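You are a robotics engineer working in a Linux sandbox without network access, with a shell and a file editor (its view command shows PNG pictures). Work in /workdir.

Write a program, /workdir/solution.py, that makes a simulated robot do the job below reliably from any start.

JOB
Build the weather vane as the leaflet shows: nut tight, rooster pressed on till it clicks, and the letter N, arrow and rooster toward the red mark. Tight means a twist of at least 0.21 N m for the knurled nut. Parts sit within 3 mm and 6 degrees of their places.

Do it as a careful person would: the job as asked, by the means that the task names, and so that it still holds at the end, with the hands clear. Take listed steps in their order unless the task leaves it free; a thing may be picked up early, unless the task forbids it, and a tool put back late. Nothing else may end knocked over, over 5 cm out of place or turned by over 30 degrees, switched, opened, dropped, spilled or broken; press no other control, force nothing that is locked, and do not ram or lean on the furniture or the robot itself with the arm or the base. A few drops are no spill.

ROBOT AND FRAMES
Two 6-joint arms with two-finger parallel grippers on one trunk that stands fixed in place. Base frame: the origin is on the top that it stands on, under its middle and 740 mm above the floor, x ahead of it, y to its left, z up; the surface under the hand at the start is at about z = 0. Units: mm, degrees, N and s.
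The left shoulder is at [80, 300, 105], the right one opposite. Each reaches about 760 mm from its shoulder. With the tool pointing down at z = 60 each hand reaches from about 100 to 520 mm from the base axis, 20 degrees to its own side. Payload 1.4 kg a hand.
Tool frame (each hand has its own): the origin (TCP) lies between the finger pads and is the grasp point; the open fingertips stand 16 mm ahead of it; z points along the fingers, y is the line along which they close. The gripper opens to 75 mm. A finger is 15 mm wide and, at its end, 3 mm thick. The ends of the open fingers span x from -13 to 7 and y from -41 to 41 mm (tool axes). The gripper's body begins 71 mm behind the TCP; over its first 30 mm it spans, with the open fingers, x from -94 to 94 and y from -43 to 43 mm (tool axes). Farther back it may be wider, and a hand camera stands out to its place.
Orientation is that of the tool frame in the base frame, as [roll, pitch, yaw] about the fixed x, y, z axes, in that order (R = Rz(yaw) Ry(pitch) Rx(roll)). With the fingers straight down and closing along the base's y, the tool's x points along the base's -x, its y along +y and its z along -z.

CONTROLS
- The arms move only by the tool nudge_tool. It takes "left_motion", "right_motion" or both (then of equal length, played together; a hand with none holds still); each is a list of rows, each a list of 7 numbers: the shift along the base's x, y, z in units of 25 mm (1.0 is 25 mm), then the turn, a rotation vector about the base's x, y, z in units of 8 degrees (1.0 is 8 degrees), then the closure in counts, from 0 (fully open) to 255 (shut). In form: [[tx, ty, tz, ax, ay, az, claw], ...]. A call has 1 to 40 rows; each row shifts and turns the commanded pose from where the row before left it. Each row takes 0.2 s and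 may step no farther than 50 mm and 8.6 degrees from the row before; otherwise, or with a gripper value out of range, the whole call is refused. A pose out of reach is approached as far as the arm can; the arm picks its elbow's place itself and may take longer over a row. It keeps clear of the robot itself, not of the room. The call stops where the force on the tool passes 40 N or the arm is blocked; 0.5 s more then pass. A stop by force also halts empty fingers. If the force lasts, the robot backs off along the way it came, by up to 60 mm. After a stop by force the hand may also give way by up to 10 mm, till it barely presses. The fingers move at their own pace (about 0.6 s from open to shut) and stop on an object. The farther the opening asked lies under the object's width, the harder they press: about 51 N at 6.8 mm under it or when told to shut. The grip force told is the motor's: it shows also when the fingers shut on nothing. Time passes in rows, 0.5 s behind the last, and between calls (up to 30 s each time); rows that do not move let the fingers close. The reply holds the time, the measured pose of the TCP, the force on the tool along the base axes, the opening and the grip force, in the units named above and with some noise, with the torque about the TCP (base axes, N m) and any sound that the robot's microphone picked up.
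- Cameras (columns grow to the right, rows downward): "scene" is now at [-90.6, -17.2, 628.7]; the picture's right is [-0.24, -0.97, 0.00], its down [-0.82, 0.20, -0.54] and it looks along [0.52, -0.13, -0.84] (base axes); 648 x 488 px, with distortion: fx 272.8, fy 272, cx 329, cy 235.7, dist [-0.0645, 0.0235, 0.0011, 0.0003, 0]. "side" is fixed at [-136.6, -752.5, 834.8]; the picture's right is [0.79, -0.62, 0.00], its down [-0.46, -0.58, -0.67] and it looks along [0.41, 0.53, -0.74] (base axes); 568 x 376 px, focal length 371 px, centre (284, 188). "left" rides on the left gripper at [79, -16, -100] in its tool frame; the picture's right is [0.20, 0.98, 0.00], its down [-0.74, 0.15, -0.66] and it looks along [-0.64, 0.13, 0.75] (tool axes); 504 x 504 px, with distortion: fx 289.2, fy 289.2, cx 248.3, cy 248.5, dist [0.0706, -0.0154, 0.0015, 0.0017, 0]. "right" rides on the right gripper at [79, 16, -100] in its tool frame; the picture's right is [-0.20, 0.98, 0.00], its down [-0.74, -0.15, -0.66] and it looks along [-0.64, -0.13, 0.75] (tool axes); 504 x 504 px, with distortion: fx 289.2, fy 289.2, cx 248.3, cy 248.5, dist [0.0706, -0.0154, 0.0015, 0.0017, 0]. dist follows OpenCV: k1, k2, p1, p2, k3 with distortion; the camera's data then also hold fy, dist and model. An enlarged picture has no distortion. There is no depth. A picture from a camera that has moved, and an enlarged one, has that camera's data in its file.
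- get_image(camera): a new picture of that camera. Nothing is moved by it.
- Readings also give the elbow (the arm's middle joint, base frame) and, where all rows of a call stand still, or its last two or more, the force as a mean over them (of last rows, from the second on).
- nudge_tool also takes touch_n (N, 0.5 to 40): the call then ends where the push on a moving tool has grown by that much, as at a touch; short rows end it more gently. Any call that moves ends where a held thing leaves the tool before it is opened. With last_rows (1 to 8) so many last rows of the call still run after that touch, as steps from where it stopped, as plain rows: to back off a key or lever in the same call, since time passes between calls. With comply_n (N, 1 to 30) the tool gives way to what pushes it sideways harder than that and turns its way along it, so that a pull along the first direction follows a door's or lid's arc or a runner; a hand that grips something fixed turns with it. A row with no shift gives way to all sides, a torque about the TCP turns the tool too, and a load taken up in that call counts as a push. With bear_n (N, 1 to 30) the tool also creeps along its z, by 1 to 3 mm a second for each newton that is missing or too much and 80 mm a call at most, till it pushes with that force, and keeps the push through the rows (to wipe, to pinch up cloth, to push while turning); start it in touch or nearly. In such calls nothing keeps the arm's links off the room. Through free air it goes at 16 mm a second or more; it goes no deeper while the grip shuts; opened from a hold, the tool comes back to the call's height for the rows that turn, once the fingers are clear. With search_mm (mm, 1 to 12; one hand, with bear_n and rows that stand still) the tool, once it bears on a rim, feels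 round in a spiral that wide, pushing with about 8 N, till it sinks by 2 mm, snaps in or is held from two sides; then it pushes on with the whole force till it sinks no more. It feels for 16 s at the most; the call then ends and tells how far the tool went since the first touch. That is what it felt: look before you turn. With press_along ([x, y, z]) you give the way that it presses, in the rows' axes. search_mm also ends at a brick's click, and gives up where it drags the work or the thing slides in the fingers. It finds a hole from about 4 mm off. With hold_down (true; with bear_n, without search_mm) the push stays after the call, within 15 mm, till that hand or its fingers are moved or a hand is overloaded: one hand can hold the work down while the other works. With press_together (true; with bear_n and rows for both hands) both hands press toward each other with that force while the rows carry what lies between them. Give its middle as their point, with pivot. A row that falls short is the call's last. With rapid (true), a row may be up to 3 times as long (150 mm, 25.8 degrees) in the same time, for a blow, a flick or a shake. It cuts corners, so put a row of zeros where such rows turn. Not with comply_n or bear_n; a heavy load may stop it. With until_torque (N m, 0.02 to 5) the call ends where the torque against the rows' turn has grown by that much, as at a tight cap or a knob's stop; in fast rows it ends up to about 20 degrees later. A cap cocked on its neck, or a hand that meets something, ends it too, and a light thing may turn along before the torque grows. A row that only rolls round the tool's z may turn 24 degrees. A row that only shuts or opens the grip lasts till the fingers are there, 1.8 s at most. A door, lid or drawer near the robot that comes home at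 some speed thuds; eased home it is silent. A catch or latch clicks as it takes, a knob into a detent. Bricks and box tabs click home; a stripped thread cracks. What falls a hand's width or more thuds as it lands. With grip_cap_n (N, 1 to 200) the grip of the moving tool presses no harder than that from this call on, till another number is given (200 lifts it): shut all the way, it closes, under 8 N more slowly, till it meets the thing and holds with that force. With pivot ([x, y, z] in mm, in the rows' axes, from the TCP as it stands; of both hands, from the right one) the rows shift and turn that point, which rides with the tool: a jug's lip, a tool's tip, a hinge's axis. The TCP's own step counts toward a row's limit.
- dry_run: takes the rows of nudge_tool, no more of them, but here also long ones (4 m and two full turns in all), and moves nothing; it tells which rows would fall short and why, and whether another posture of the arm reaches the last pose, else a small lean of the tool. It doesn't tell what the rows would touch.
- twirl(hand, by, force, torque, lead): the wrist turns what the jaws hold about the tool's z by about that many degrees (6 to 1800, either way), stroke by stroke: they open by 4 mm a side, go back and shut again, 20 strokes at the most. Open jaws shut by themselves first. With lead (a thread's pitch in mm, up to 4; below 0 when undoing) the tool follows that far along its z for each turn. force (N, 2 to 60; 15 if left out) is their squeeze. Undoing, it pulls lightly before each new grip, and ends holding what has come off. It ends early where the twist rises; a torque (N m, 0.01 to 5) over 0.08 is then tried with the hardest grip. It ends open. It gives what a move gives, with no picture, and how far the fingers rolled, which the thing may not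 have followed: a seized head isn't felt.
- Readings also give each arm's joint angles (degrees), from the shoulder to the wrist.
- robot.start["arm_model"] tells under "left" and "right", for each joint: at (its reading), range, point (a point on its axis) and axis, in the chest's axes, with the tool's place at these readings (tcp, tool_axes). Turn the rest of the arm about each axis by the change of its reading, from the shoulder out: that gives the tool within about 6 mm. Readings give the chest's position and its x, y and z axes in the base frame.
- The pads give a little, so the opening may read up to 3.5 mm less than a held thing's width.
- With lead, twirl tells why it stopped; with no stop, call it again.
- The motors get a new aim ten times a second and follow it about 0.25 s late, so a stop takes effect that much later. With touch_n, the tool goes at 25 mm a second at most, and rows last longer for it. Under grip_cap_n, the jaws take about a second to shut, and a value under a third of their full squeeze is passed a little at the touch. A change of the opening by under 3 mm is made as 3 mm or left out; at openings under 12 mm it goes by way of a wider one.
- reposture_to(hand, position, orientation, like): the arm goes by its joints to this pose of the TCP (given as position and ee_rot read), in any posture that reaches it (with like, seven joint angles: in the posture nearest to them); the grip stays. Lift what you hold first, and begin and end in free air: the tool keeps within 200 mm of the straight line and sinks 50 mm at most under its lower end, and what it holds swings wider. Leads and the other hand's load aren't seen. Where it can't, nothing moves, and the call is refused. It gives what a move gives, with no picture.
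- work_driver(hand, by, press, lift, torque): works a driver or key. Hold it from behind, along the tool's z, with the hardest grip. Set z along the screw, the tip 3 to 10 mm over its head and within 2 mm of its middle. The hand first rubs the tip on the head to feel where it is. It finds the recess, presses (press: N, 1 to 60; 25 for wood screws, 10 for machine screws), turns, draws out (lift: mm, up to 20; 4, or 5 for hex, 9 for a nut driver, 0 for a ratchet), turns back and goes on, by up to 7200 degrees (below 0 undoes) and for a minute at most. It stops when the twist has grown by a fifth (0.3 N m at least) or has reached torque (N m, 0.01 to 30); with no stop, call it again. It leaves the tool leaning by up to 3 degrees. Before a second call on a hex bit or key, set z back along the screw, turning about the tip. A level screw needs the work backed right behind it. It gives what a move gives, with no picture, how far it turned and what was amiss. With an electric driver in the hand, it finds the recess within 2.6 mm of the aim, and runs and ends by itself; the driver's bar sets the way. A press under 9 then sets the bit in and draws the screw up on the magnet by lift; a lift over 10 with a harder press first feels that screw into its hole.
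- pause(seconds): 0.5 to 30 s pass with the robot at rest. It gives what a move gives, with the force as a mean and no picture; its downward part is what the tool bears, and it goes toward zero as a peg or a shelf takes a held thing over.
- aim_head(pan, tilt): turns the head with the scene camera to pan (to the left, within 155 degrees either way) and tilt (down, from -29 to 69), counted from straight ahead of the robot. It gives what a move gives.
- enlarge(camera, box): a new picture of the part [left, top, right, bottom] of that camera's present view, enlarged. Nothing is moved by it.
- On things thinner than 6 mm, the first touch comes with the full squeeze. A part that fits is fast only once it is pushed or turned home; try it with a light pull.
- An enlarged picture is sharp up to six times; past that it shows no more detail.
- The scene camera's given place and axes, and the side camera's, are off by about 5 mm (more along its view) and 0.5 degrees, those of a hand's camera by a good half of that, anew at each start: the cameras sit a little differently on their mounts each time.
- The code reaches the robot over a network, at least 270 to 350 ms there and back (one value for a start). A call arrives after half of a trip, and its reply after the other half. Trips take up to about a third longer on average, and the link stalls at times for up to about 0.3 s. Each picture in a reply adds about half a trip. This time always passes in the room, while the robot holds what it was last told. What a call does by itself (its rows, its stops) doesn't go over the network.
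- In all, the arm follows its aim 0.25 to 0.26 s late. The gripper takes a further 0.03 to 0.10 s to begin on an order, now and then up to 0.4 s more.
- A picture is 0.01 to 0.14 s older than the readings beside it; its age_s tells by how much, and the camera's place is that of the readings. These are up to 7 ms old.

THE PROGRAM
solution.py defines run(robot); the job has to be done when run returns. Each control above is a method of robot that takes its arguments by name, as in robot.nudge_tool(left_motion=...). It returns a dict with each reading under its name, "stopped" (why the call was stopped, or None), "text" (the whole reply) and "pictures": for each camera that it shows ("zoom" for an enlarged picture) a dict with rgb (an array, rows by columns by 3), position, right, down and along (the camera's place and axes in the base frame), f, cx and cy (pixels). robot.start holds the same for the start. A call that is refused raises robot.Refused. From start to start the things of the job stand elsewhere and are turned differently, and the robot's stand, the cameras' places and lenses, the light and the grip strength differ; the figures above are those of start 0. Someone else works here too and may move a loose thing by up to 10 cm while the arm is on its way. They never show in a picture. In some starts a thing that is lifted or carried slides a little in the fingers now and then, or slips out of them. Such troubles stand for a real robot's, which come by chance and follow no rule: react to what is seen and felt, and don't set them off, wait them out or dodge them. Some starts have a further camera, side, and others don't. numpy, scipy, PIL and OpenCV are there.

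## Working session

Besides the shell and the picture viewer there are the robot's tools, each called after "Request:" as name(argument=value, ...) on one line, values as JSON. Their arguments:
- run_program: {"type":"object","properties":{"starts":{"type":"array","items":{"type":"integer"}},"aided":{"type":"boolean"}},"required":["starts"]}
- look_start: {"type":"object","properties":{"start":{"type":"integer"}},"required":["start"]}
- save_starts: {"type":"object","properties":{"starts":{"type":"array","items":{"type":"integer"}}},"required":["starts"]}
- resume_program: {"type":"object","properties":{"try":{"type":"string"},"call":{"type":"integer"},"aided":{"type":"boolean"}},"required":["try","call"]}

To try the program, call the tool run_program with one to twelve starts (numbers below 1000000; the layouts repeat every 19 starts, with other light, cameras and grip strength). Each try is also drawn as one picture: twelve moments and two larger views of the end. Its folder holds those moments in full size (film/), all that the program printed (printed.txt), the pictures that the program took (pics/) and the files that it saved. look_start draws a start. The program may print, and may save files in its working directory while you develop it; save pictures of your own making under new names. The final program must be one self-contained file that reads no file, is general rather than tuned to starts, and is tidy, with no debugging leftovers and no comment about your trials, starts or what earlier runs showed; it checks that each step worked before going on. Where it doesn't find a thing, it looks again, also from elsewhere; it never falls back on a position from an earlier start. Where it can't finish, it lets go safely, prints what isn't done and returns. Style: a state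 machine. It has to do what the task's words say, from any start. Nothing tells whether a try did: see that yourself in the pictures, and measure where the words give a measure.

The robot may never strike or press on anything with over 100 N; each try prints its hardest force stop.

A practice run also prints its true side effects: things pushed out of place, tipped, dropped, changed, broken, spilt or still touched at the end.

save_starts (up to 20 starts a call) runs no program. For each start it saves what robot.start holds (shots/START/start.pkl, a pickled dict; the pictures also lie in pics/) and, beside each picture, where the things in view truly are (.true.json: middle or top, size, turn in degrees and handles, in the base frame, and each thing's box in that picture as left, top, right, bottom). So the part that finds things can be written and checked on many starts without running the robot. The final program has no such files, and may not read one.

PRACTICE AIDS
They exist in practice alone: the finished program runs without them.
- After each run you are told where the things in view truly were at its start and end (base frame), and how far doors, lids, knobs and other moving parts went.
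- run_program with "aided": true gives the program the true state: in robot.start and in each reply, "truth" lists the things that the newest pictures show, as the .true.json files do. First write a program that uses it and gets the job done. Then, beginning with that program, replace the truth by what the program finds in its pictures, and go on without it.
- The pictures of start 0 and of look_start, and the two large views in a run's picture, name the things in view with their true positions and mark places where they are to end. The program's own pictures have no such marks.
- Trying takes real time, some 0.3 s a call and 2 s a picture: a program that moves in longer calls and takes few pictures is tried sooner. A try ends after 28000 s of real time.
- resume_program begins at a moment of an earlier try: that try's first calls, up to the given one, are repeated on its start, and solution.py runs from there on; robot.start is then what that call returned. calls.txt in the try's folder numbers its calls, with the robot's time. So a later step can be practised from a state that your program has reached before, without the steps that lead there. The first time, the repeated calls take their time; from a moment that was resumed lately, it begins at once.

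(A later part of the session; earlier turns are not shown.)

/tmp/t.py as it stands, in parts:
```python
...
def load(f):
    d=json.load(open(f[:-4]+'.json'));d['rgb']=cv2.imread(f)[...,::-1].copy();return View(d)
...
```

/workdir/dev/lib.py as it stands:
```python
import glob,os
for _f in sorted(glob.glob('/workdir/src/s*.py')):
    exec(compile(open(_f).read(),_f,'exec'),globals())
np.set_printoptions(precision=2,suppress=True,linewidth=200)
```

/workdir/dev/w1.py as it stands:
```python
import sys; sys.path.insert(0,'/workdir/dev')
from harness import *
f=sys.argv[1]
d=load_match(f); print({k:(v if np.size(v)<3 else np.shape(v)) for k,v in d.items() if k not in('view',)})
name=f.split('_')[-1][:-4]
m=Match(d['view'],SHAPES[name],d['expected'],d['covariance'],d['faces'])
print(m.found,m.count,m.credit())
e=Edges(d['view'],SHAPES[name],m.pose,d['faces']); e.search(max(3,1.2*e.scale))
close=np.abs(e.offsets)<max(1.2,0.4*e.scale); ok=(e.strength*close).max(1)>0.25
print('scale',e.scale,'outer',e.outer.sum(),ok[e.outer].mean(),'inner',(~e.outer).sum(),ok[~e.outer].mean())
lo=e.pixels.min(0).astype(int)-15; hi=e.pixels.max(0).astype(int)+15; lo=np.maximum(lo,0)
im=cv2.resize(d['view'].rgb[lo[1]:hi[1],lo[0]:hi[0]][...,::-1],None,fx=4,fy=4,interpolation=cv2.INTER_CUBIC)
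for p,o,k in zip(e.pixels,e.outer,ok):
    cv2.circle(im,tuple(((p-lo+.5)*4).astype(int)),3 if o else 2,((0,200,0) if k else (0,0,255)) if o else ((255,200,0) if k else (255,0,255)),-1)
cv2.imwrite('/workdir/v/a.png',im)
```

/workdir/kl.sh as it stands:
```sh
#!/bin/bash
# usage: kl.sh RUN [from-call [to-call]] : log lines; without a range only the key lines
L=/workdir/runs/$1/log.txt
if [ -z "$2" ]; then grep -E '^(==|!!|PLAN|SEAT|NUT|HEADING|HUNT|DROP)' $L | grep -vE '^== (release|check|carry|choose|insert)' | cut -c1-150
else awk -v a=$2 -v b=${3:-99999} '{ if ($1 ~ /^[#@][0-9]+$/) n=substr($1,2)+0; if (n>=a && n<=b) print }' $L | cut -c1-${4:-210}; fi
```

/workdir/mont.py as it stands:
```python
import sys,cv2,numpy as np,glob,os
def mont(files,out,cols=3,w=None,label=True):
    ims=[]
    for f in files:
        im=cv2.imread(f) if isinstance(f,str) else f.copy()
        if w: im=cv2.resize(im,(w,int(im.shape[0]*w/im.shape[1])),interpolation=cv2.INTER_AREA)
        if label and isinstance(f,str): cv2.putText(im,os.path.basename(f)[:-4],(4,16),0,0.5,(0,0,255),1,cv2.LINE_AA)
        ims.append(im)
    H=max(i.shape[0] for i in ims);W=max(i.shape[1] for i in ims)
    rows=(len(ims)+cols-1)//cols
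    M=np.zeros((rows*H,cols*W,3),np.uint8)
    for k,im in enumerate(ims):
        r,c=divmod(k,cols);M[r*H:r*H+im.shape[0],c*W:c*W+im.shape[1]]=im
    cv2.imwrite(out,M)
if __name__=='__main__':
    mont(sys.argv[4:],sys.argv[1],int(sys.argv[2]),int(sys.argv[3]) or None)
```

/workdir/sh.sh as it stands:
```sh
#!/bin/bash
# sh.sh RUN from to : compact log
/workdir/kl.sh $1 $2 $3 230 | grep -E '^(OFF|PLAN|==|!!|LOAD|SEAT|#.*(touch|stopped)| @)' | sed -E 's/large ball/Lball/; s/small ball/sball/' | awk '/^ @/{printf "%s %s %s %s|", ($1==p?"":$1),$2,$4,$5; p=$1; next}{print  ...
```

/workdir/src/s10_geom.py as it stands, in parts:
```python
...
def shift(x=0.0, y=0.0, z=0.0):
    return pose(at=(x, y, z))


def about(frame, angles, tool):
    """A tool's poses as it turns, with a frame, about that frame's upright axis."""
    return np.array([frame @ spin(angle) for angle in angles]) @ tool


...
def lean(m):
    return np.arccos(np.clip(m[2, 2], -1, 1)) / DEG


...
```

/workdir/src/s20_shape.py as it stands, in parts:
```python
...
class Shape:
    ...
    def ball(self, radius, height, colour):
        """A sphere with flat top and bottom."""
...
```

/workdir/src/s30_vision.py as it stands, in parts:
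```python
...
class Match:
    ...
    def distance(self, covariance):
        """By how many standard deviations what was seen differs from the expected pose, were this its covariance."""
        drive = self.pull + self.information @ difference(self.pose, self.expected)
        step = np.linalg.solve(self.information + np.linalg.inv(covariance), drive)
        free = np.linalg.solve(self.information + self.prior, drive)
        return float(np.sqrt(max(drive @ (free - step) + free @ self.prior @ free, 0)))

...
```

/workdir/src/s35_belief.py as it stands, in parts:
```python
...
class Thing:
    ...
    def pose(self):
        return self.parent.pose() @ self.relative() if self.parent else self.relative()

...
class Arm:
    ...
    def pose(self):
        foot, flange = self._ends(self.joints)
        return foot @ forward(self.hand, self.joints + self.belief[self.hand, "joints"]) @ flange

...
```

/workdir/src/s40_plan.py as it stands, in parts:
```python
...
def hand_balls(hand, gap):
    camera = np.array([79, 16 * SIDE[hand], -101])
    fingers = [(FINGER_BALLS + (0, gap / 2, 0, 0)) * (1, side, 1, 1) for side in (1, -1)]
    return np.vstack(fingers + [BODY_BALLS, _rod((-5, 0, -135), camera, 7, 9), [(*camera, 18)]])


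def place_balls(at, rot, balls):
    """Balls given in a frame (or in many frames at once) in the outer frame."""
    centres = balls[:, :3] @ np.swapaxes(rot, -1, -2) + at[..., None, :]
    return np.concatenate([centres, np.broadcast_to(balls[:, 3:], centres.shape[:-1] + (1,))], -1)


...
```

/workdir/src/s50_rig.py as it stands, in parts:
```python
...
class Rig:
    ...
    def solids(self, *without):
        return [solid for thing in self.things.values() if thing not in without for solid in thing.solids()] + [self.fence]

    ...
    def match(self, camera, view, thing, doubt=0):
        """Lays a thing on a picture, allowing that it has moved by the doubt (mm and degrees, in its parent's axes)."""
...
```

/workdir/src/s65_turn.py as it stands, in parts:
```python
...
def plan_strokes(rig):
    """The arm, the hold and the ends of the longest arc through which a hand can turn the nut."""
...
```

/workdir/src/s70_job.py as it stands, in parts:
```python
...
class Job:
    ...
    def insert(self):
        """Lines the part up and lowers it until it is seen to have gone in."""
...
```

View /workdir/v/a.png

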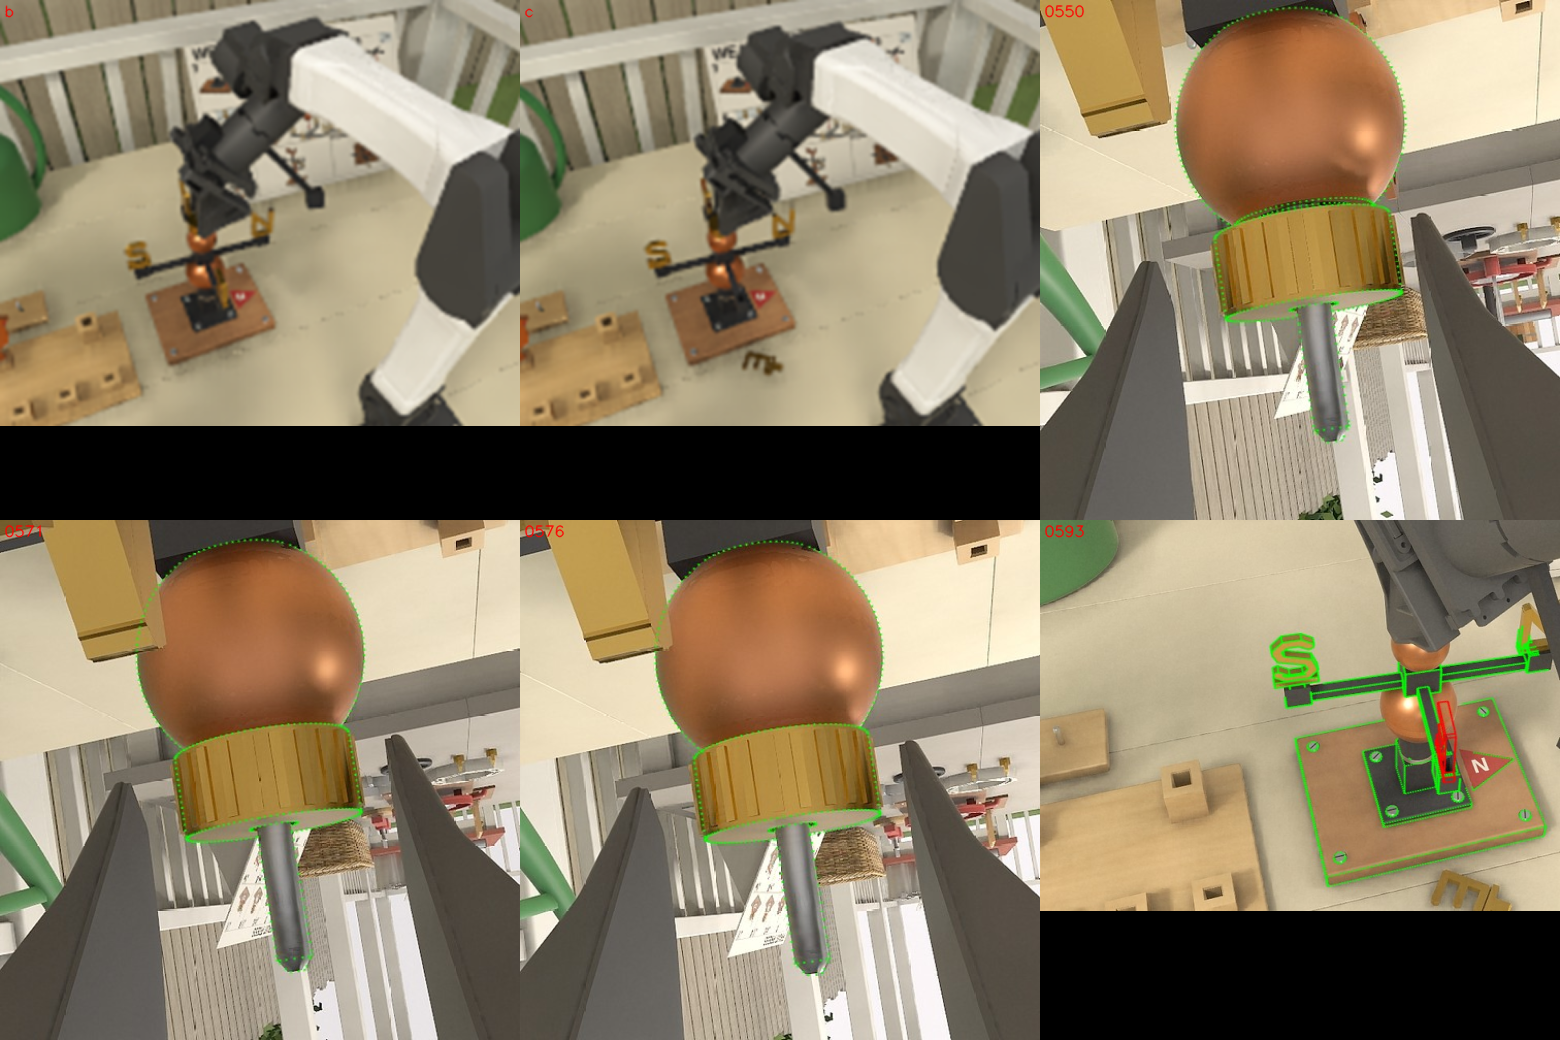

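```bash
cd /workdir && grep -h "PLAN strokes" runs/04*/log.txt | awk '{print $3,$4}' | sort | uniq -c; grep -c thud runs/04[578]*/log.txt | grep -v ":0"; sed -n '/^def hand_balls/,/^class Space/p;/^BODY_BALLS/,+3p' src/s40_plan.py; sed -n '1,/^def hand_balls/p' src/s40_plan.py; sed -n '/^class Space/,/def way_out/p' src/s40_plan.py
```

```text
      2 left 46
      7 left 50
      1 right 34
      2 right 38
      8 right 42
     10 right 46
      9 right 50
runs/045_start135/log.txt:1
runs/048_start134/log.txt:1
BODY_BALLS = np.array([(x, y, -84, 15) for x in np.linspace(-80, -8, 5) for y in np.linspace(-30, 30, 4)]
                      + _rod((-44, 0, -115), (-44, 0, -170), 33, 4) + [(-85, 0, -110, 20)]
                      + _rod((-89, -36, -76), (-89, 36, -76), 7, 7))
ARM_BALLS = (np.array(_rod((0, 0, 60), (0, 0, 264), 44, 6)),
def hand_balls(hand, gap):
    camera = np.array([79, 16 * SIDE[hand], -101])
    fingers = [(FINGER_BALLS + (0, gap / 2, 0, 0)) * (1, side, 1, 1) for side in (1, -1)]
    return np.vstack(fingers + [BODY_BALLS, _rod((-5, 0, -135), camera, 7, 9), [(*camera, 18)]])


def place_balls(at, rot, balls):
    """Balls given in a frame (or in many frames at once) in the outer frame."""
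    centres = balls[:, :3] @ np.swapaxes(rot, -1, -2) + at[..., None, :]
    return np.concatenate([centres, np.broadcast_to(balls[:, 3:], centres.shape[:-1] + (1,))], -1)


def gaps(these, those):
    """The distances between two sets of balls."""
    a, b = these[..., :3], those[..., :3]
    squares = dot(a, a)[..., None] + dot(b, b)[..., None, :] - 2 * a @ np.swapaxes(b, -1, -2)
    return np.sqrt(np.maximum(squares, 0)) - these[..., 3:] - those[..., None, :, 3]


def as_balls(points, radius):
    return np.c_[points, np.full(len(points), radius)]


# the robot's fixed parts, with the distance that it keeps from them by itself
STAND = [post(146, 0, 33), post(80, 0, 600, -10), block(120, 120, 540, 720, -90)] + [
    solid for x, y, _ in SHOULDER.values()
    for solid in (post(134, 0, 155, x + 5, y), block(104, 225, 0, 52, x, y))]


COARSE_HAND = np.array([(-44, 0, -85, 72), (-44, 0, -150, 40), (-15, 0, -25, 58), (70, 0, -104, 32), (25, 0, -120, 22)])


class Space:
# ---------------------------------------------------------------- clearance and paths

def _rod(a, b, radius, count):
    return [(*p, radius) for p in np.linspace(a, b, count)]


def _finger_balls():
    """Balls (x, y beyond the pad, z, radius) that fill one finger."""
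    balls = []
    for z, near, far, thick in ((13, 5.5, -8, 4), (6, 6.5, -13, 5), (-2, 7.5, -18, 7), (-11, 8, -24, 10), (-22, 9, -32, 14),
                                (-35, 10, -42, 19), (-48, 10, -58, 24), (-60, 10, -94, 24)):
        r = thick / 2
        balls += _rod((near - r, r, z), (far + r, r, z), r, int(np.ceil((near - far) / max(thick * 0.8, 5))))
    return np.array(balls)


FINGER_BALLS = _finger_balls()
BODY_BALLS = np.array([(x, y, -84, 15) for x in np.linspace(-80, -8, 5) for y in np.linspace(-30, 30, 4)]
                      + _rod((-44, 0, -115), (-44, 0, -170), 33, 4) + [(-85, 0, -110, 20)]
                      + _rod((-89, -36, -76), (-89, 36, -76), 7, 7))
ARM_BALLS = (np.array(_rod((0, 0, 60), (0, 0, 264), 44, 6)),
             np.array(_rod((-45, 0, 30), (-60, 0, 245), 40, 7)),
             np.array([(0, 0, -30, 38), (45, 0, -74, 36), (70, 0, -74, 30)]))


@functools.lru_cache
def hand_balls(hand, gap):
class Space:
    """The room as one arm meets it, with what its hand holds; the other arm may take any of the given postures.

    The other hand is given a wide berth, unless its fingers' gap is told.
    """

    def __init__(self, hand, gap, solids, postures=(), load=np.zeros((0, 4)), floor=0, other_gap=None):
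        self.hand, self.gap, self.load, self.floor, self.solids = hand, gap, load, floor, list(solids) + STAND
        other = HANDS[hand == "right"]
        bodies = [balls + (0, 0, 0, 10) for balls in (*ARM_BALLS, COARSE_HAND)]
        if other_gap is not None:
            bodies[-1] = hand_balls(other, round(other_gap)) + (0, 0, 0, 3)
        self.other = np.vstack([np.zeros((0, 4))] + [
            place_balls(*link, balls) for joints in postures for link, balls in zip(links(other, joints), bodies)])

    def clearance(self, joints, gap=None, tips=1, floor=None):
        """The least distance to anything, for each set of joint angles; that of the fingertips counts tips times."""
        hand = np.vstack([hand_balls(self.hand, self.gap if gap is None else gap), self.load])
        upper, fore, wrist, tool = (place_balls(*link, balls) for link, balls in
                                    zip(links(self.hand, np.atleast_2d(joints)), (*ARM_BALLS, hand)))
        balls = np.concatenate([upper[:, 2:], fore, wrist, tool], 1)
        centres, radii = balls[..., :3], balls[..., 3]
        least = centres[..., 2] - radii - (self.floor if floor is None else floor)
        low, high = centres.min((0, 1)), centres.max((0, 1))
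        for solid in self.solids:
            if solid.near(low, high):
                least = np.minimum(least, solid.distance(centres) - radii)
        least[:, -len(hand):] *= np.where(hand[:, 2] > -15, tips, 1)
        least = least.min(1)
        for mine, theirs in ((balls, self.other[None]), (tool, upper)):
            if theirs.shape[1]:
                least = np.minimum(least, gaps(mine, theirs).min((1, 2)))
        return least

    def way_out(self, arm, tool, then):
```

```bash
cd /workdir && grep -n thud runs/045_start135/log.txt | cut -c1-260; cat > dev/n1.py <<'EOF'
import sys,glob,re; sys.path.insert(0,'/workdir/dev')
from harness import *
for f in sorted(glob.glob('runs/04[78]*/ck_*_tighten_nut.pkl')):
    job,name,n=pickle.load(open(f,'rb')); rig=job.rig
    arm,hold,first,last=plan_strokes.__wrapped__(rig) if hasattr(plan_strokes,'__wrapped__') else lib.plan_strokes(rig)
    mast=rig.things['mast']; ang=np.linspace(first,last,45)
    low=about(mast.pose()@shift(z=NUT_SEAT),ang,hold.tool)
    balls=place_balls(low[:,:3,3],low[:,:3,:3],hand_balls(arm.hand,30))
    out=[]
    for L in 'NSEW':
        d=np.min([s.distance(balls[...,:3])-balls[...,3] for s in rig.things[L].solids()],0)
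        k,b=np.unravel_index(d.argmin(),d.shape); out.append('%s %.1f @%.0f ball%s'%(L,d.min(),first-ang[k],hand_balls(arm.hand,30)[b,:3].round().astype(int).tolist()) if d.min()<25 else '')
    print(f[5:17],arm.hand,'tilt %.0f'%(180-lean(hold.tool)),first,last,' '.join(out))
EOF
python3 dev/n1.py 2>&1 | grep -v "^PLAN"
```

```text
334:#219 t481.1 r n21 d[ 61.3 260.7 169. 0.5 1.5 8.7] c255 -> p[374.0, -230.3, 214.6] F[-1.3, -2.1, -1.5] M[0.0, -0.01, 0.0] gap0.0/39 heard: thud | stopped in row 8 (right hand): the held thing left the tool; the commanded pose is now the measured one
047_start124 right tilt 50 177.5 67.5    
047_start125 right tilt 42 175.0 65.0    
047_start126 left tilt 46 467.5 357.5    
047_start127 right tilt 46 175.0 65.0    
047_start128 left tilt 50 462.5 352.5  S 24.7 @110 ball[79, -16, -101]  
047_start130 left tilt 50 462.5 352.5  S 24.8 @110 ball[79, -16, -101]  
047_start131 right tilt 46 175.0 65.0    
047_start132 right tilt 50 162.5 52.5    
047_start133 right tilt 42 180.0 70.0    
047_start136 right tilt 46 125.0 15.0    
047_start154 right tilt 50 187.5 77.5 N 24.7 @0 ball[79, 16, -101]   
048_start129 left tilt 50 465.0 355.0  S 24.2 @110 ball[79, -16, -101]  
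048_start134 right tilt 46 172.5 62.5    
048_start137 right tilt 42 145.0 35.0    
048_start138 right tilt 34 155.0 45.0    
048_start139 right tilt 46 162.5 52.5    
048_start140 left tilt 50 132.5 22.5    
048_start141 right tilt 46 177.5 67.5    
048_start142 right tilt 50 175.0 65.0    
048_start143 right tilt 50 172.5 62.5    
048_start144 right tilt 38 172.5 62.5    
048_start145 left tilt 50 467.5 357.5    
048_start146 right tilt 42 175.0 65.0    
```

```bash
cd /workdir && ./sh.sh 048_start134 416 483 | grep -v "^@" | cut -c1-200; for s in 141 144; do n=$(grep "TROUBLE pick rooster" runs/048_start$s/log.txt | sed 's/.*call \([0-9]*\).*/\1/'); echo $s $n; grep -n "^ @$n \|^ @$((n-2)) " runs/048_start$s/log.txt | cut -c1-170; done
```

```text
== carry nut call 416 t814 real1648
LOAD True [-0.21 -0.32 0.45 -0.07 -0.03 0.32]
PLAN nut right tilt 34 w 30.7 cost 0.0 turn 120 skew None -> mast final [ 348. -154. 197.]
== insert nut call 421 t831 real1686
OFF nut [ 0.39 -5.46 44.94 0.45 5.2 -0.75] grip [-1.22 0.04 0.86 0.07 5.07 -0.08]
OFF nut [ 0.34 0.06 39.98 0.12 0.41 -0.08] grip [-1.09 0.05 0.71 0.06 5.05 -0.12]
#428 t840.5 r n11 d[ -0.9 1.3 -42.9 -0. -0.4 0. ] c255 {'touch_n': 15} -> p[341.9, -154.7, 252.0] F[-1.1, 0.9, -2.8] M[0.02, -0.06, -0.01] gap29.8/53 stopped in row 7 (right hand): the force on the to
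OFF nut [ 7.86 -1.14 33.25 0.56 -3.15 -0.05] grip [-1.14 0.03 0.78 0.01 5.03 -0.06]
OFF nut [ 5.8 -2.36 37.76 0.75 -2.11 -0.17] grip [-1.17 0.02 0.81 -0.01 5.02 -0.04]
OFF nut [-0.08 -0.39 40.38 0.06 -0. -0.04] grip [-1.15 0.02 0.78 -0.02 5.01 -0.03]
#439 t854.4 r n11 d[ 0. 1.4 -42.9 -0. 0.1 -0.1] c255 {'touch_n': 15} -> p[341.5, -154.2, 251.9] F[-0.8, -0.4, 0.4] M[0.05, -0.01, -0.02] gap29.8/53 stopped in row 7 (right hand): the force on the tool
OFF nut [ 8. -1.15 33.25 0.06 -3.04 -0.18] grip [-1.15 0.02 0.77 -0.05 5.05 0. ]
OFF nut [ 5.69 -0.88 37.73 0.16 -1.94 -0.3 ] grip [-1.16 0.02 0.78 -0.06 5.08 0.01]
OFF nut [ 0.92 -1.1 39.86 0.01 0.2 0.12] grip [-1.15 0.02 0.76 -0.06 5.09 0.02]
#450 t869.0 r n11 d[ -1.4 1.4 -43.1 0. -0. -0. ] c255 {'touch_n': 15} -> p[337.5, -153.4, 219.8] F[-1.0, -0.2, 7.2] M[-0.09, 0.12, 0.02] gap29.8/53 
OFF nut [ 1.36 0.97 0.89 -0.43 -1.93 0.69] grip [-1.25 0.02 0.89 -0.03 5.22 -0.03]
== release nut call 452 t869 real1812
== check nut call 455 t876 real1824
SEAT nut [ 0.45 -3.04 0.15 2.44 -1.05 0.82] mast 0.9 cross 0.4
== choose nut call 456 t876 real1826
== pick nut call 456 t876 real1826
PLAN nut right tilt 34 w 30.7 cost 0.1 turn 120 skew 0 -> mast final [ 349. -151. 197.]
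== carry nut call 466 t897 real1859
LOAD True [ 0.61 -0.14 0.53 0.34 -2.3 -0.4 ]
PLAN nut right tilt 32 w 30.7 cost 0.2 turn 120 skew None -> mast final [ 349. -151. 198.]
== insert nut call 471 t907 real1879
OFF nut [ 1.56 0.62 44.65 -0.18 0.57 -0.23] grip [-0.64 -0.07 0.86 -0.05 -0.04 0.05]
OFF nut [ 0.13 0.13 38.16 -0.15 0.16 0.12] grip [-0.71 -0.08 0.95 -0.05 -0.09 0.05]
#477 t915.8 r n11 d[ -0.8 1.1 -40. 0.1 0. -0.1] c255 {'touch_n': 15} -> p[338.3, -155.2, 221.6] F[0.3, 0.6, 5.3] M[-0.12, 0.07, 0.02] gap29.6/53 
OFF nut [ 0.15 0.43 1.16 0.29 -0.65 1.51] grip [-0.72 -0.06 1.02 0.15 -0.03 -0.07]
== release nut call 479 t916 real1917
== check nut call 482 t923 real1932
SEAT nut [ 0.11 -0.11 0.67 0.65 -0.57 0. ] mast -0.8 cross -1.0
== choose nut call 483 t923 real1934
== tighten nut call 483 t923 real1934
PLAN strokes right 46 (172.5, 62.5)
141 655
1282: @653 holder found 0.77 n277 off[-0.2 1. 1.5 0.4 0.3 -0.2] sd[1.9 1.5 2. 0.3 0.5 0.3] cpu0.2
1283: @653 holder found 0.77 n277 off[-0.2 1.1 1.5 0.4 0.3 -0.2] sd[4.3 1.8 4.5 1.3 4. 1.1] cpu0.1
1284: @653 rooster found 0.49 n449 off[-0.9 -1.5 1.9 0.5 -1.5 -0.8] sd[0.3 0.8 1.2 0.7 0.4 0.3] cpu0.1
1285: @653 rooster found 0.55 n448 off[-1.3 -1.5 2. 0.5 -1.9 -1.1] sd[3.9 1.2 4.2 1.4 3.9 1. ] cpu0.2
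1287: @655 holder found 0.73 n273 off[ 1.2 0.4 0.3 0.1 0.2 -0. ] sd[0.8 0.9 0.9 0.2 0.3 0.2] cpu0.2
1288: @655 holder found 0.72 n273 off[1.2 0.4 0.4 0.1 0.3 0. ] sd[4. 1.3 4.1 1.3 3.9 1. ] cpu0.1
1289: @655 rooster found 0.44 n471 off[ 0.1 0.2 -0.2 -0.2 -0.3 -0.1] sd[0.3 0.6 1.1 0.3 0.3 0.3] cpu0.1
1290: @655 rooster found 0.46 n474 off[ 0.2 0.5 -0.4 -0.9 -0.5 0. ] sd[3.9 1.1 4.1 1.3 3.9 1. ] cpu0.2
144 719
1360: @719 holder found 0.85 n265 off[ 1.3 -0.6 2.1 0.5 0.7 -0. ] sd[1.8 1.5 1.9 0.3 0.5 0.3] cpu0.1
1361: @719 rooster found 0.44 n453 off[-0.6 -0. 0.1 -0.6 -1. -0.5] sd[0.3 0.8 1.1 0.5 0.3 0.3] cpu0.0
1362: @719 rooster found 0.51 n456 off[-0.8 -0.3 0.5 -0.4 -1.8 -0.4] sd[3.9 1.2 4.2 1.3 3.9 1. ] cpu0.2
```

```bash
cd /workdir && grep -n "large ball" runs/048_start143/log.txt | grep -v " found " | cut -c1-200
```

```text
188:== choose large ball call 115 t249 real496
189:== pick large ball call 115 t249 real496
191:PLAN large ball right tilt 46 w 56 cost 2.4 turn 120 skew 0 -> mast final [392. -99. 85.]
203:== carry large ball call 125 t271 real523
206:PLAN large ball right tilt 47 w 56 cost 1.9 turn 120 skew None -> mast final [392. -99. 85.]
213:== insert large ball call 130 t288 real555
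220:OFF large ball [ -2.1 0.57 155.55 -0.86 0.71 -0.85] grip [-0.18 0.02 0.3 0.43 -0.05 -0.37]
230:OFF large ball [ -0.65 -0.64 150.43 0.19 0.08 0.06] grip [-0.28 0.02 0.43 0.64 -0.08 -0.27]
242:OFF large ball [ 9.57 -1.15 23.59 -2.47 -24.26 0.59] grip [ 1.63 0.29 -0.46 1.91 -23.15 -2.51]
252:OFF large ball [ 10.26 -2.18 152.55 -2.08 -23.62 1.65] grip [ 1.54 0.21 -0.28 1.45 -22.77 -3.05]
253:!! TROUBLE insert large ball call 144 Trouble('the right arm cannot hold the large ball in line')
254:== recover large ball call 144 t311 real621
258:== carry large ball call 147 t317 real628
262:PLAN large ball right tilt 25 w 56 cost 0.0 turn 45 skew None -> None rest [ 220. -100. 0.]
266:== set_down large ball call 151 t332 real654
273:== release large ball call 155 t337 real667
277:== check large ball call 158 t342 real672
279:SEAT large ball [-5.31 -1.9 0.01 -0.01 0.07 39.54] mast 1.2
280:== choose large ball call 159 t342 real674
281:== pick large ball call 159 t342 real674
284:PLAN large ball left tilt 50 w 56 cost 2.3 turn 45 skew 0 -> mast final [392. -99. 85.]
292:== carry large ball call 168 t363 real702
295:PLAN large ball left tilt 51 w 56 cost 1.7 turn 45 skew None -> mast final [392. -99. 85.]
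302:== insert large ball call 173 t380 real734
318:OFF large ball [ -3.41 -0.46 158.85 0.26 0.12 -0.96] grip [-0.27 0.17 0.44 1.08 0.01 1.36]
330:OFF large ball [ 7.42 3.02 149.18 5.03 -5.99 -0.76] grip [-1.25 0.31 3.97 -1.27 -5.79 6.06]
341:OFF large ball [ 1.28 0.22 153.02 -1.47 -12.37 0.39] grip [ 1.69 -0. -0.68 0.26 -18.82 4.93]
342:!! TROUBLE insert large ball call 189 Trouble('the left arm cannot hold the large ball in line')
343:== recover large ball call 189 t398 real784
347:== carry large ball call 192 t403 real793
351:PLAN large ball left tilt 32 w 56 cost 0.0 turn 285 skew None -> None rest [ 220. -100. 0.]
355:== set_down large ball call 196 t416 real818
361:== release large ball call 200 t421 real828
365:== check large ball call 203 t426 real835
367:SEAT large ball [ 0.13 0.89 0.04 0.01 0.06 -66.63] mast 0.4
368:== choose large ball call 204 t426 real836
369:== pick large ball call 204 t426 real836
372:PLAN large ball right tilt 30 w 56 cost 3.7 turn 120 skew 0 -> mast final [392. -99. 85.]
380:== carry large ball call 213 t465 real902
383:PLAN large ball right tilt 30 w 56 cost 3.8 turn 120 skew None -> mast final [393. -99. 85.]
389:== insert large ball call 218 t480 real936
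396:OFF large ball [ 1.07 1.58 159.75 -0.39 1.53 -0.03] grip [-0. 0.02 0.23 -0.02 -0.01 -0.04]
404:OFF large ball [ -0.42 0.17 147.84 -0.34 0.6 -0.16] grip [-0. 0.03 0.24 0.01 -0.02 -0.04]
413:OFF large ball [ 0.6 -0.46 40.41 -0.12 -1.95 -0.7 ] grip [-0.02 0.03 0.28 0.01 0.07 -0.08]
414:== release large ball call 226 t491 real974
418:== check large ball call 229 t498 real988
421:SEAT large ball [-0.22 -0.57 -1.38 0.44 -0.49 0. ] mast 0.2
422:== choose large ball call 230 t498 real990
```

```bash
cd /workdir && ./sh.sh 048_start143 130 192 | cut -c1-250; python3 mont.py v/a.png 4 450 $(ls runs/048_start143/ov/*.jpg | awk -F/ '$4>"0135" && $4<"0190"' | head -16)
```

```text
== insert Lball call 130 t288 real555
@131 mast 0.68 n121| mast 0.67 n101| Lball 0.87 n137|@132 mast 0.69 n157| mast 0.72 n157| Lball 0.93 n167|
OFF Lball [ -2.1 0.57 155.55 -0.86 0.71 -0.85] grip [-0.18 0.02 0.3 0.43 -0.05 -0.37]
@136 mast 0.73 n136| mast 0.71 n137| Lball 0.87 n138|@137 mast 0.70 n157| mast 0.71 n157| Lball 0.91 n167|
OFF Lball [ -0.65 -0.64 150.43 0.19 0.08 0.06] grip [-0.28 0.02 0.43 0.64 -0.08 -0.27]
#138 t302.3 r n29 d[ -0.2 0.8 -133. -0.1 0. 0.1] c255 {'touch_n': 15} -> p[389.8, -101.3, 135.2] F[-0.1, 0.2, 1.2] M[-0.02, 0.03, -0.01] gap54.0/56 
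@139 mast 0.59 n23| mast 0.53 n31| Lball 0.89 n103| Lball 0.92 n93|@140 base 0.85 n99| mast 0.77 n110| mast 0.72 n127| sleeve 0.93 n193| Lball 0.83 n236| Lball 0.80 n257|
OFF Lball [ 9.57 -1.15 23.59 -2.47 -24.26 0.59] grip [ 1.63 0.29 -0.46 1.91 -23.15 -2.51]
@143 mast 0.73 n92| mast 0.59 n91| Lball 0.85 n129|@144 mast 0.74 n88| mast 0.75 n86| Lball 0.75 n275| Lball 0.78 n272|
OFF Lball [ 10.26 -2.18 152.55 -2.08 -23.62 1.65] grip [ 1.54 0.21 -0.28 1.45 -22.77 -3.05]
!! TROUBLE insert Lball call 144 Trouble('the right arm cannot hold the large ball in line')
== recover Lball call 144 t311 real621
== carry Lball call 147 t317 real628
@148 Lball 0.79 n275| Lball 0.79 n274|
LOAD True [ 9.64 -0.88 1.67 -3.12 -21.34 1.46]
PLAN Lball right tilt 25 w 56 cost 0.0 turn 45 skew None -> None rest [ 220. -100. 0.]
== set_down Lball call 151 t332 real654
@152 Lball 0.76 n275| Lball 0.85 n273|
LOAD True [ 7.79 -1.4 1.08 -4.07 -16.61 1.08]
#155 t336.8 r n4 d[-0. 0. -8. 0. 0. -0.] c255 {'touch_n': 15} -> p[217.5, -97.6, 30.9] F[-0.6, -0.7, 6.3] M[-0.09, 0.03, 0.0] gap53.7/54 
== release Lball call 155 t337 real667
== check Lball call 158 t342 real672
@159 Lball 0.98 n297|
SEAT Lball [-5.31 -1.9 0.01 -0.01 0.07 39.54] mast 1.2
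== choose Lball call 159 t342 real674
== pick Lball call 159 t342 real674
PLAN Lball left tilt 50 w 56 cost 2.3 turn 45 skew 0 -> mast final [392. -99. 85.]
@163 Lball 0.83 n281|@165 Lball 0.86 n184|
== carry Lball call 168 t363 real702
@169 Lball 0.98 n169|
LOAD True [-0.27 -0.74 -0.94 0.21 0.62 0.04]
PLAN Lball left tilt 51 w 56 cost 1.7 turn 45 skew None -> mast final [392. -99. 85.]
@172 mast 0.69 n128| mast 0.66 n127| Lball 0.88 n169|
== insert Lball call 173 t380 real734
@174 mast 0.74 n141| mast 0.80 n141| Lball 0.84 n154| Lball 0.83 n162|@175 mast 0.65 n132| mast 0.64 n130| Lball 0.65 n170| Lball 0.77 n171|@177 mast 0.66 n226| mast 0.63 n229| Lball 0.83 n162|@178 mast 0.56 n160| mast 0.55 n159| 
OFF Lball [ -3.41 -0.46 158.85 0.26 0.12 -0.96] grip [-0.27 0.17 0.44 1.08 0.01 1.36]
@183 mast 0.75 n146| mast 0.76 n155| Lball 0.80 n148| Lball 0.82 n147|@184 mast 0.69 n139| mast 0.74 n139| Lball 0.63 n171| Lball 0.63 n266|
OFF Lball [ 7.42 3.02 149.18 5.03 -5.99 -0.76] grip [-1.25 0.31 3.97 -1.27 -5.79 6.06]
@188 mast 0.76 n152| mast 0.76 n149| Lball 0.91 n129|@189 mast 0.69 n156| mast 0.69 n154| Lball 0.56 n169| Lball 0.79 n276|
OFF Lball [ 1.28 0.22 153.02 -1.47 -12.37 0.39] grip [ 1.69 -0. -0.68 0.26 -18.82 4.93]
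!! TROUBLE insert Lball call 189 Trouble('the left arm cannot hold the large ball in line')
== recover Lball call 189 t398 real784
== carry Lball call 192 t403 real793
```

View /workdir/v/a.png

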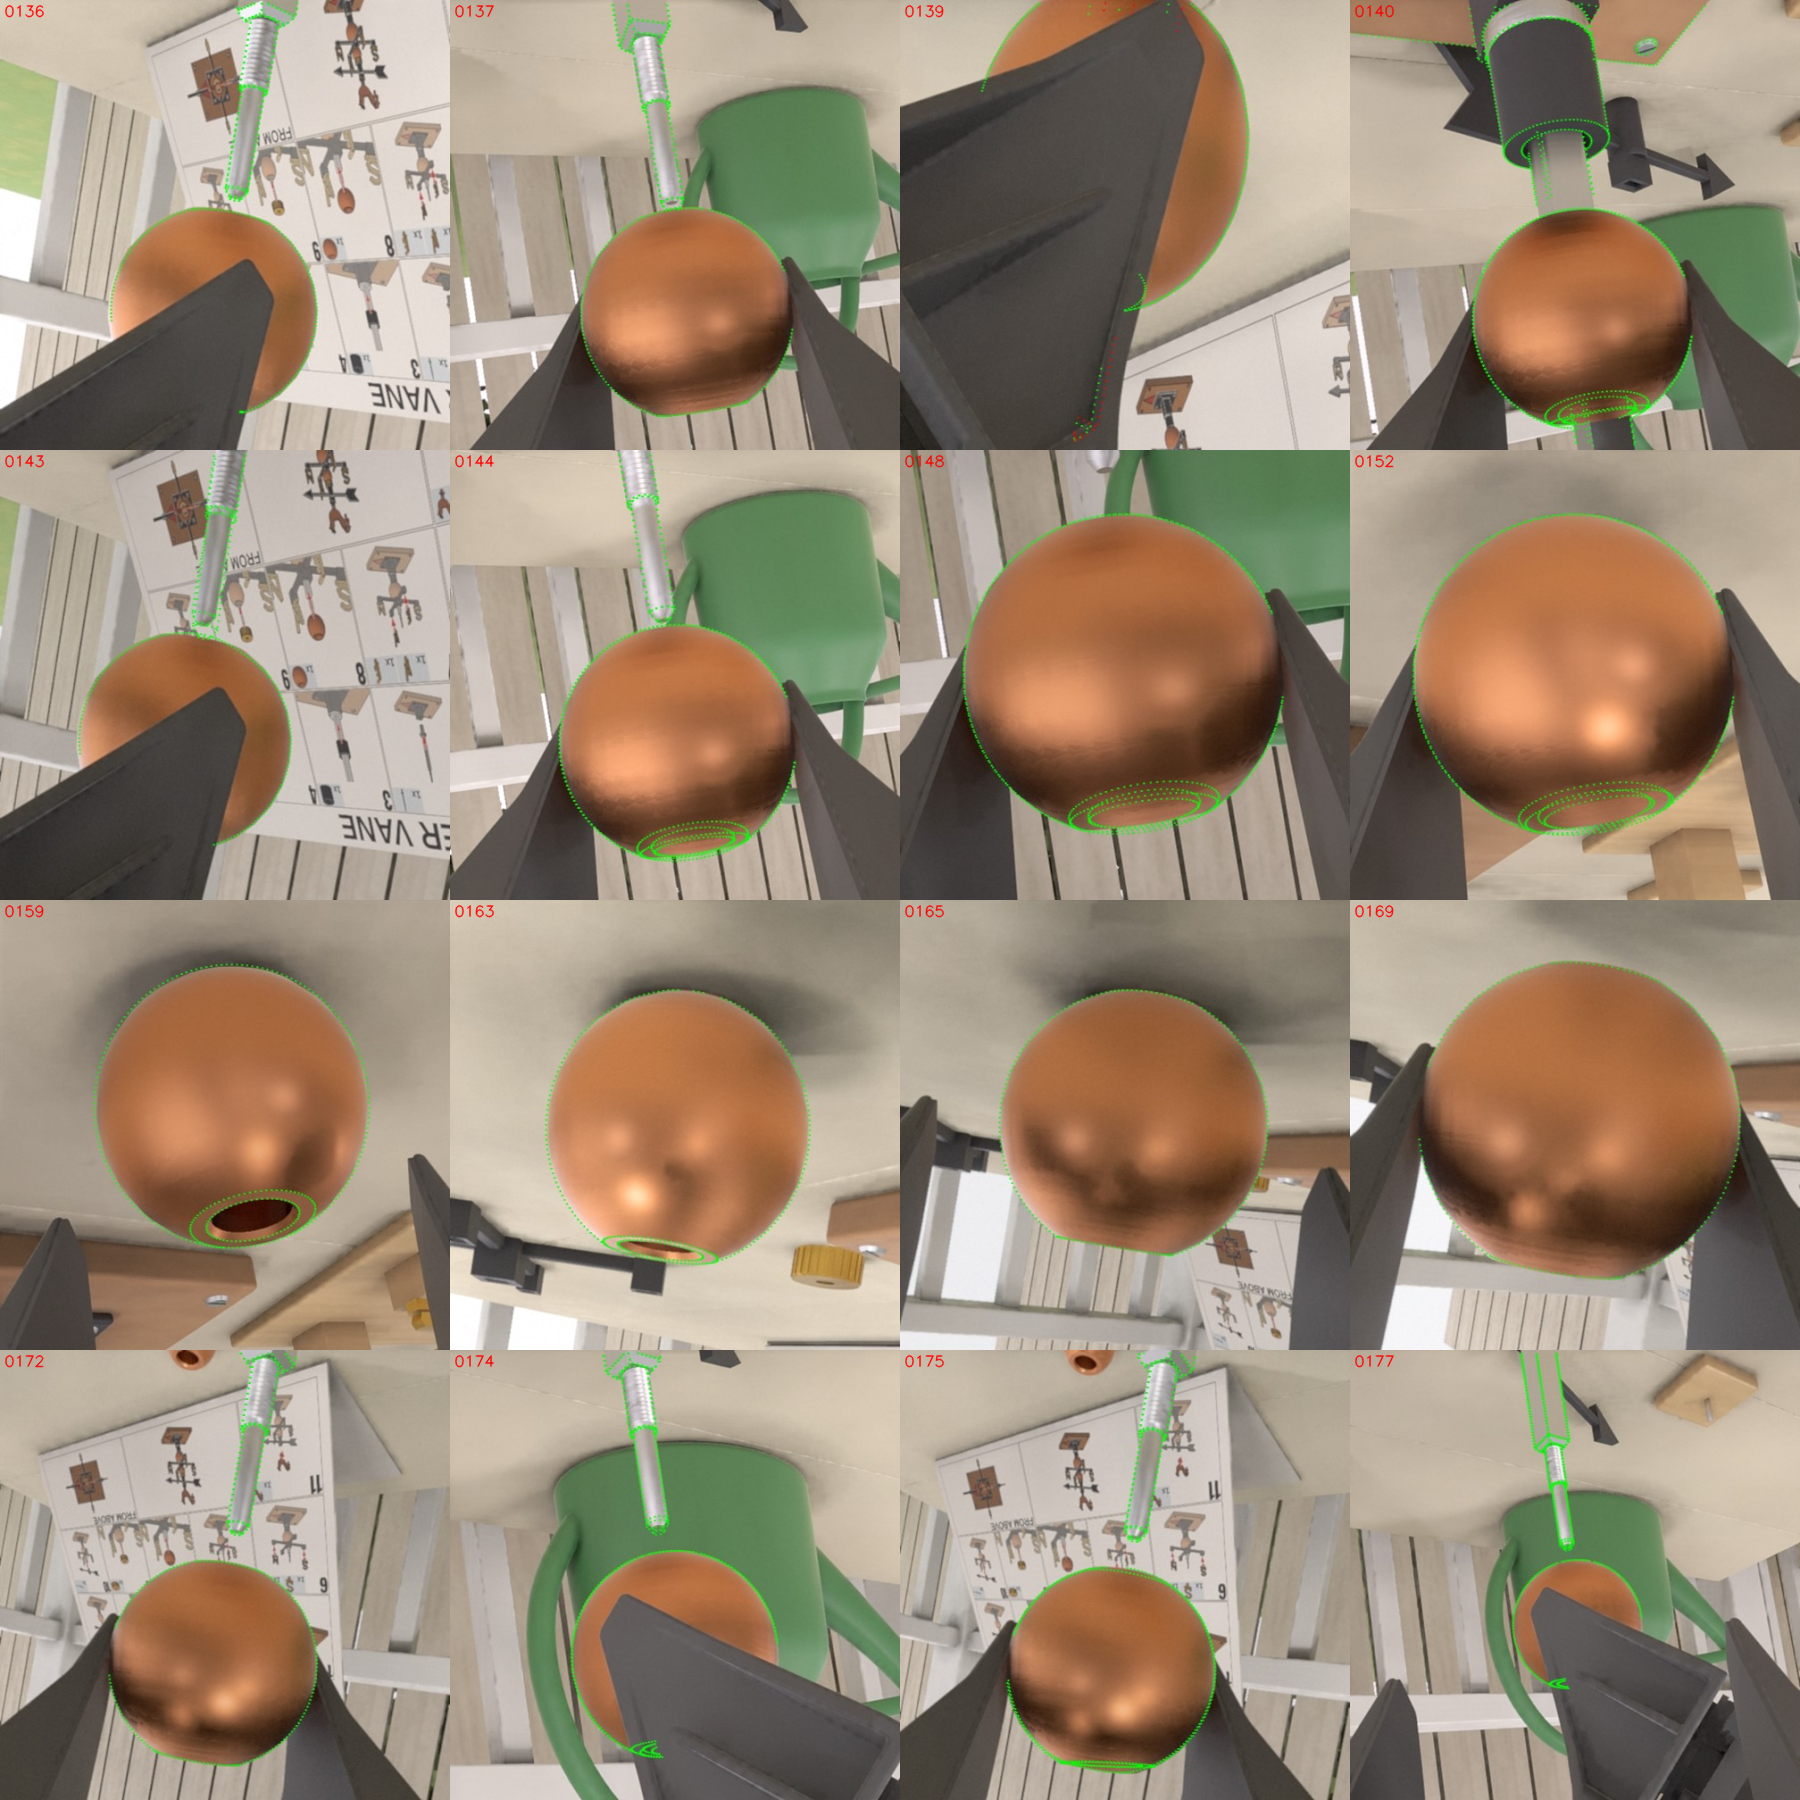

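```bash
cd /workdir && python3 - <<'EOF'
import glob,re
for f in sorted(glob.glob('runs/0[34]*/log.txt')):
    last=0;prev=None
    for l in open(f):
        m=re.match(r'\s*[@#](\d+)',l)
        if m: last=int(m.group(1))
        m=re.match(r'OFF (large ball|small ball|sleeve|nut|cross|mast|arrow|rooster|[NSEW]) \[.*\] grip \[(.*)\]',l)
        if m:
            g=[float(x) for x in m.group(2).split()]
            if max(abs(g[3]),abs(g[4]),abs(g[5]))>6 and prev!=(m.group(1)):
                print(f[5:-8],last,m.group(1),g); prev=m.group(1)
EOF
```

```text
032_start38 82 mast [-1.13, -0.66, 2.16, -0.36, 7.71, -0.15]
034_start41 69 mast [-2.89, -1.58, 12.28, 4.62, 9.52, 7.97]
039_start100 378 E [13.04, 0.59, 12.04, -1.14, -23.17, -1.92]
039_start98 224 N [8.58, -0.61, -3.9, -2.55, -17.04, -3.68]
039_start98 538 rooster [6.37, -0.03, 5.7, -0.38, 7.01, 0.08]
040_start103 105 mast [-1.55, -1.13, 5.11, -1.9, 12.39, -0.58]
040_start103 550 W [1.44, -2.15, 6.43, 2.16, 2.8, 6.5]
040_start105 93 sleeve [0.43, 0.21, -0.08, 6.26, 3.83, 5.93]
040_start106 126 mast [-0.79, -0.49, 0.52, -0.9, 10.31, -0.06]
040_start107 261 N [-0.22, 0.22, -0.83, -1.26, -6.02, -0.5]
041_start109 348 N [-1.37, -1.86, 12.27, -0.2, 12.48, 2.08]
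041_start113 87 mast [-1.08, -0.68, 2.53, -1.56, 12.44, -0.67]
042_start109 133 large ball [1.36, 0.16, -0.7, -0.2, -12.26, -0.23]
045_start123 129 large ball [1.39, 0.05, -0.76, -1.23, -13.66, -3.8]
047_start124 108 sleeve [-4.49, 3.34, 5.35, 9.84, -0.47, 1.46]
047_start126 170 large ball [1.12, -0.08, 0.78, 0.26, -14.21, -1.49]
047_start127 145 large ball [0.56, 0.1, -0.03, 2.47, -11.7, -1.63]
047_start127 328 S [1.82, -0.51, -5.1, -7.08, -15.79, -1.31]
047_start130 317 W [1.93, 0.9, -0.28, 0.74, -8.27, -1.82]
047_start132 138 large ball [1.43, 0.38, -1.23, 3.44, -13.35, 0.6]
048_start134 288 W [3.82, -0.19, 3.31, 0.54, -6.01, 1.27]
048_start139 173 large ball [0.73, 0.03, -0.06, 1.27, -13.38, -1.31]
048_start142 171 large ball [1.05, 0.23, -1.19, 0.97, -16.15, -1.9]
048_start143 140 large ball [1.63, 0.29, -0.46, 1.91, -23.15, -2.51]
048_start146 137 large ball [0.7, 0.04, 0.61, 0.96, -12.51, -0.4]
```

```bash
cd /workdir && for p in 048_start146:137 047_start132:138 048_start142:171 048_start139:173 047_start127:145 047_start126:170; do r=${p%:*}; n=${p#*:}; echo $r; grep -E "^ @($((n-1))|$n) large" runs/$r/log.txt | cut -c1-150; done; python3 dev/w1.py runs/048_start146/m/0137_large*ball.pkl 2>&1 | tail -1; ls runs/048_start146/m | grep 0137
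```

```text
048_start146
 @136 large ball found 0.82 n160 off[ 4.7 -1.2 -1.3 -0.5 -0.1 -1.2] sd[1.3 1.1 1.9 0.7 1.5 0.7] cpu0.1
 @136 large ball found 0.84 n149 off[ 6.8 -0.8 -0.5 -2. -0.2 3.7] sd[2.8 2.7 2. 1.7 2.2 4. ] cpu0.1
 @137 large ball found 0.77 n269 off[-2.2 2.7 -1.7 -3.9 1.7 -3.6] sd[0.6 0.9 1.1 0.8 2. 1.3] cpu0.1
 @137 large ball found 0.84 n272 off[-0.3 2.8 -0.4 -8.1 1.3 1.1] sd[0.9 2.6 2.7 4. 2.6 2. ] cpu0.1
047_start132
 @137 large ball found 0.97 n146 off[ 2.6 2. 0.7 -0.4 -2. -0. ] sd[1.1 1.1 1.5 0.7 1.6 0.7] cpu0.1
 @137 large ball found 0.97 n146 off[ 2.9 2.1 0.7 -0. -3.4 0.3] sd[2.7 2.6 1.8 1.8 2.3 3.9] cpu0.1
 @138 large ball found 0.69 n170 off[-0.9 -1.3 -1.6 -0.7 0.3 -0.3] sd[0.6 0.8 1. 0.6 1.4 0.6] cpu0.0
 @138 large ball found 0.87 n274 off[ -0.5 -0.2 0.7 -12.2 1.7 0.3] sd[0.9 2.6 2.7 4. 2.1 1.7] cpu0.1
048_start142
 @170 large ball found 0.91 n95 off[-0.8 -0.6 -4.3 -0. 0.4 -1.6] sd[1.3 1.5 1.7 0.6 2. 0.4] cpu0.1
 @170 large ball found 0.94 n87 off[ 1.9 -0.8 -2.5 -1.7 -0.1 4.6] sd[2.8 2.9 1.8 1.7 2.5 4. ] cpu0.1
 @171 large ball found 0.86 n168 off[ 0.4 3.6 -1.8 1.4 -2.4 1.9] sd[0.5 0.7 0.8 0.6 2.3 1.2] cpu0.1
 @171 large ball found 0.83 n242 off[ 0.3 4.6 4.3 -10.9 2.1 0.8] sd[0.9 2.6 2.6 4. 2.8 2. ] cpu0.1
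048_start139
 @172 large ball found 0.82 n139 off[ 4.9 -1. 1.9 -0.8 0.2 -0.8] sd[1.1 1. 1.5 0.7 1.6 0.6] cpu0.1
 @172 large ball found 0.81 n165 off[ 5.6 -0.9 2.6 -2.3 -0.5 0.7] sd[2.7 2.7 1.7 1.7 2.2 4. ] cpu0.1
 @173 large ball found 0.85 n274 off[ -0.1 1.4 0.8 -10.2 1.5 2.1] sd[0.6 0.8 1.1 1.3 2.1 0.9] cpu0.0
 @173 large ball found 0.86 n275 off[ -0.2 1.6 0.5 -12. 2.1 1.9] sd[0.9 2.6 2.7 4.1 2.7 1.8] cpu0.1
047_start127
 @144 large ball found 0.83 n137 off[ 4. 0. 1.5 -0.4 0.2 -0.6] sd[1.2 1.1 1.6 0.6 1.6 0.6] cpu0.1
 @144 large ball found 0.84 n138 off[ 4.6 0.1 2.2 -1.3 -0.2 0.7] sd[2.7 2.7 1.7 1.7 2.2 4. ] cpu0.1
 @145 large ball found 0.70 n172 off[-1. 0.3 -3. 0.5 -0. -0.4] sd[0.6 0.8 1.1 1.3 2.1 0.9] cpu0.1
 @145 large ball found 0.88 n274 off[ -0.8 1.2 -0.1 -10.9 0.7 0. ] sd[0.9 2.6 2.7 4.1 2.7 1.8] cpu0.1
047_start126
 @169 large ball found 0.79 n166 off[ 5.1 -1.3 1.9 -0.1 0.3 -1.3] sd[1.1 1.1 1.7 0.6 1.6 0.6] cpu0.1
 @169 large ball found 0.83 n160 off[ 7.8 -0.5 1.8 -2.5 1.3 4.7] sd[2.7 2.7 1.8 1.7 2.2 4. ] cpu0.1
 @170 large ball found 0.50 n273 off[-0.8 0.9 -0.7 -2.9 -0.6 1.1] sd[0.6 0.8 1. 0.7 1.4 1.1] cpu0.1
 @170 large ball found 0.81 n274 off[-0.1 1.9 -0.8 -8.8 1.2 2.1] sd[0.9 2.6 2.7 4. 2.1 1.9] cpu0.1
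scale 4.543076917967122 outer 171 0.8830409356725146 inner 101 0.5148514851485149
0137.png
0137_large ball.pkl
0137_mast.pkl
```

```bash
cd /workdir && python3 - <<'EOF'
import cv2,numpy as np,glob
rows=[]
for r,ks in (('048_start146',None),('047_start132',None),('048_start139',None)):
    n={'048_start146':137,'047_start132':138,'048_start139':173}[r]
    fs=sorted(f for f in glob.glob('runs/%s/m/*_large ball.pkl'%r) if n-12<=int(f.split('/')[-1][:4])<=n)[-4:]
    row=[]
    for f in fs:
        k=f.split('/')[-1][:4]
        im=cv2.imread('runs/%s/m/%s.png'%(r,k)); im=cv2.resize(im,(450,450)); cv2.putText(im,r[-3:]+' '+k,(5,20),0,0.6,(0,0,255),2); row.append(im)
    rows.append(np.hstack(row))
cv2.imwrite('v/a.png',np.vstack(rows))
EOF
```

```text
(no output)
```

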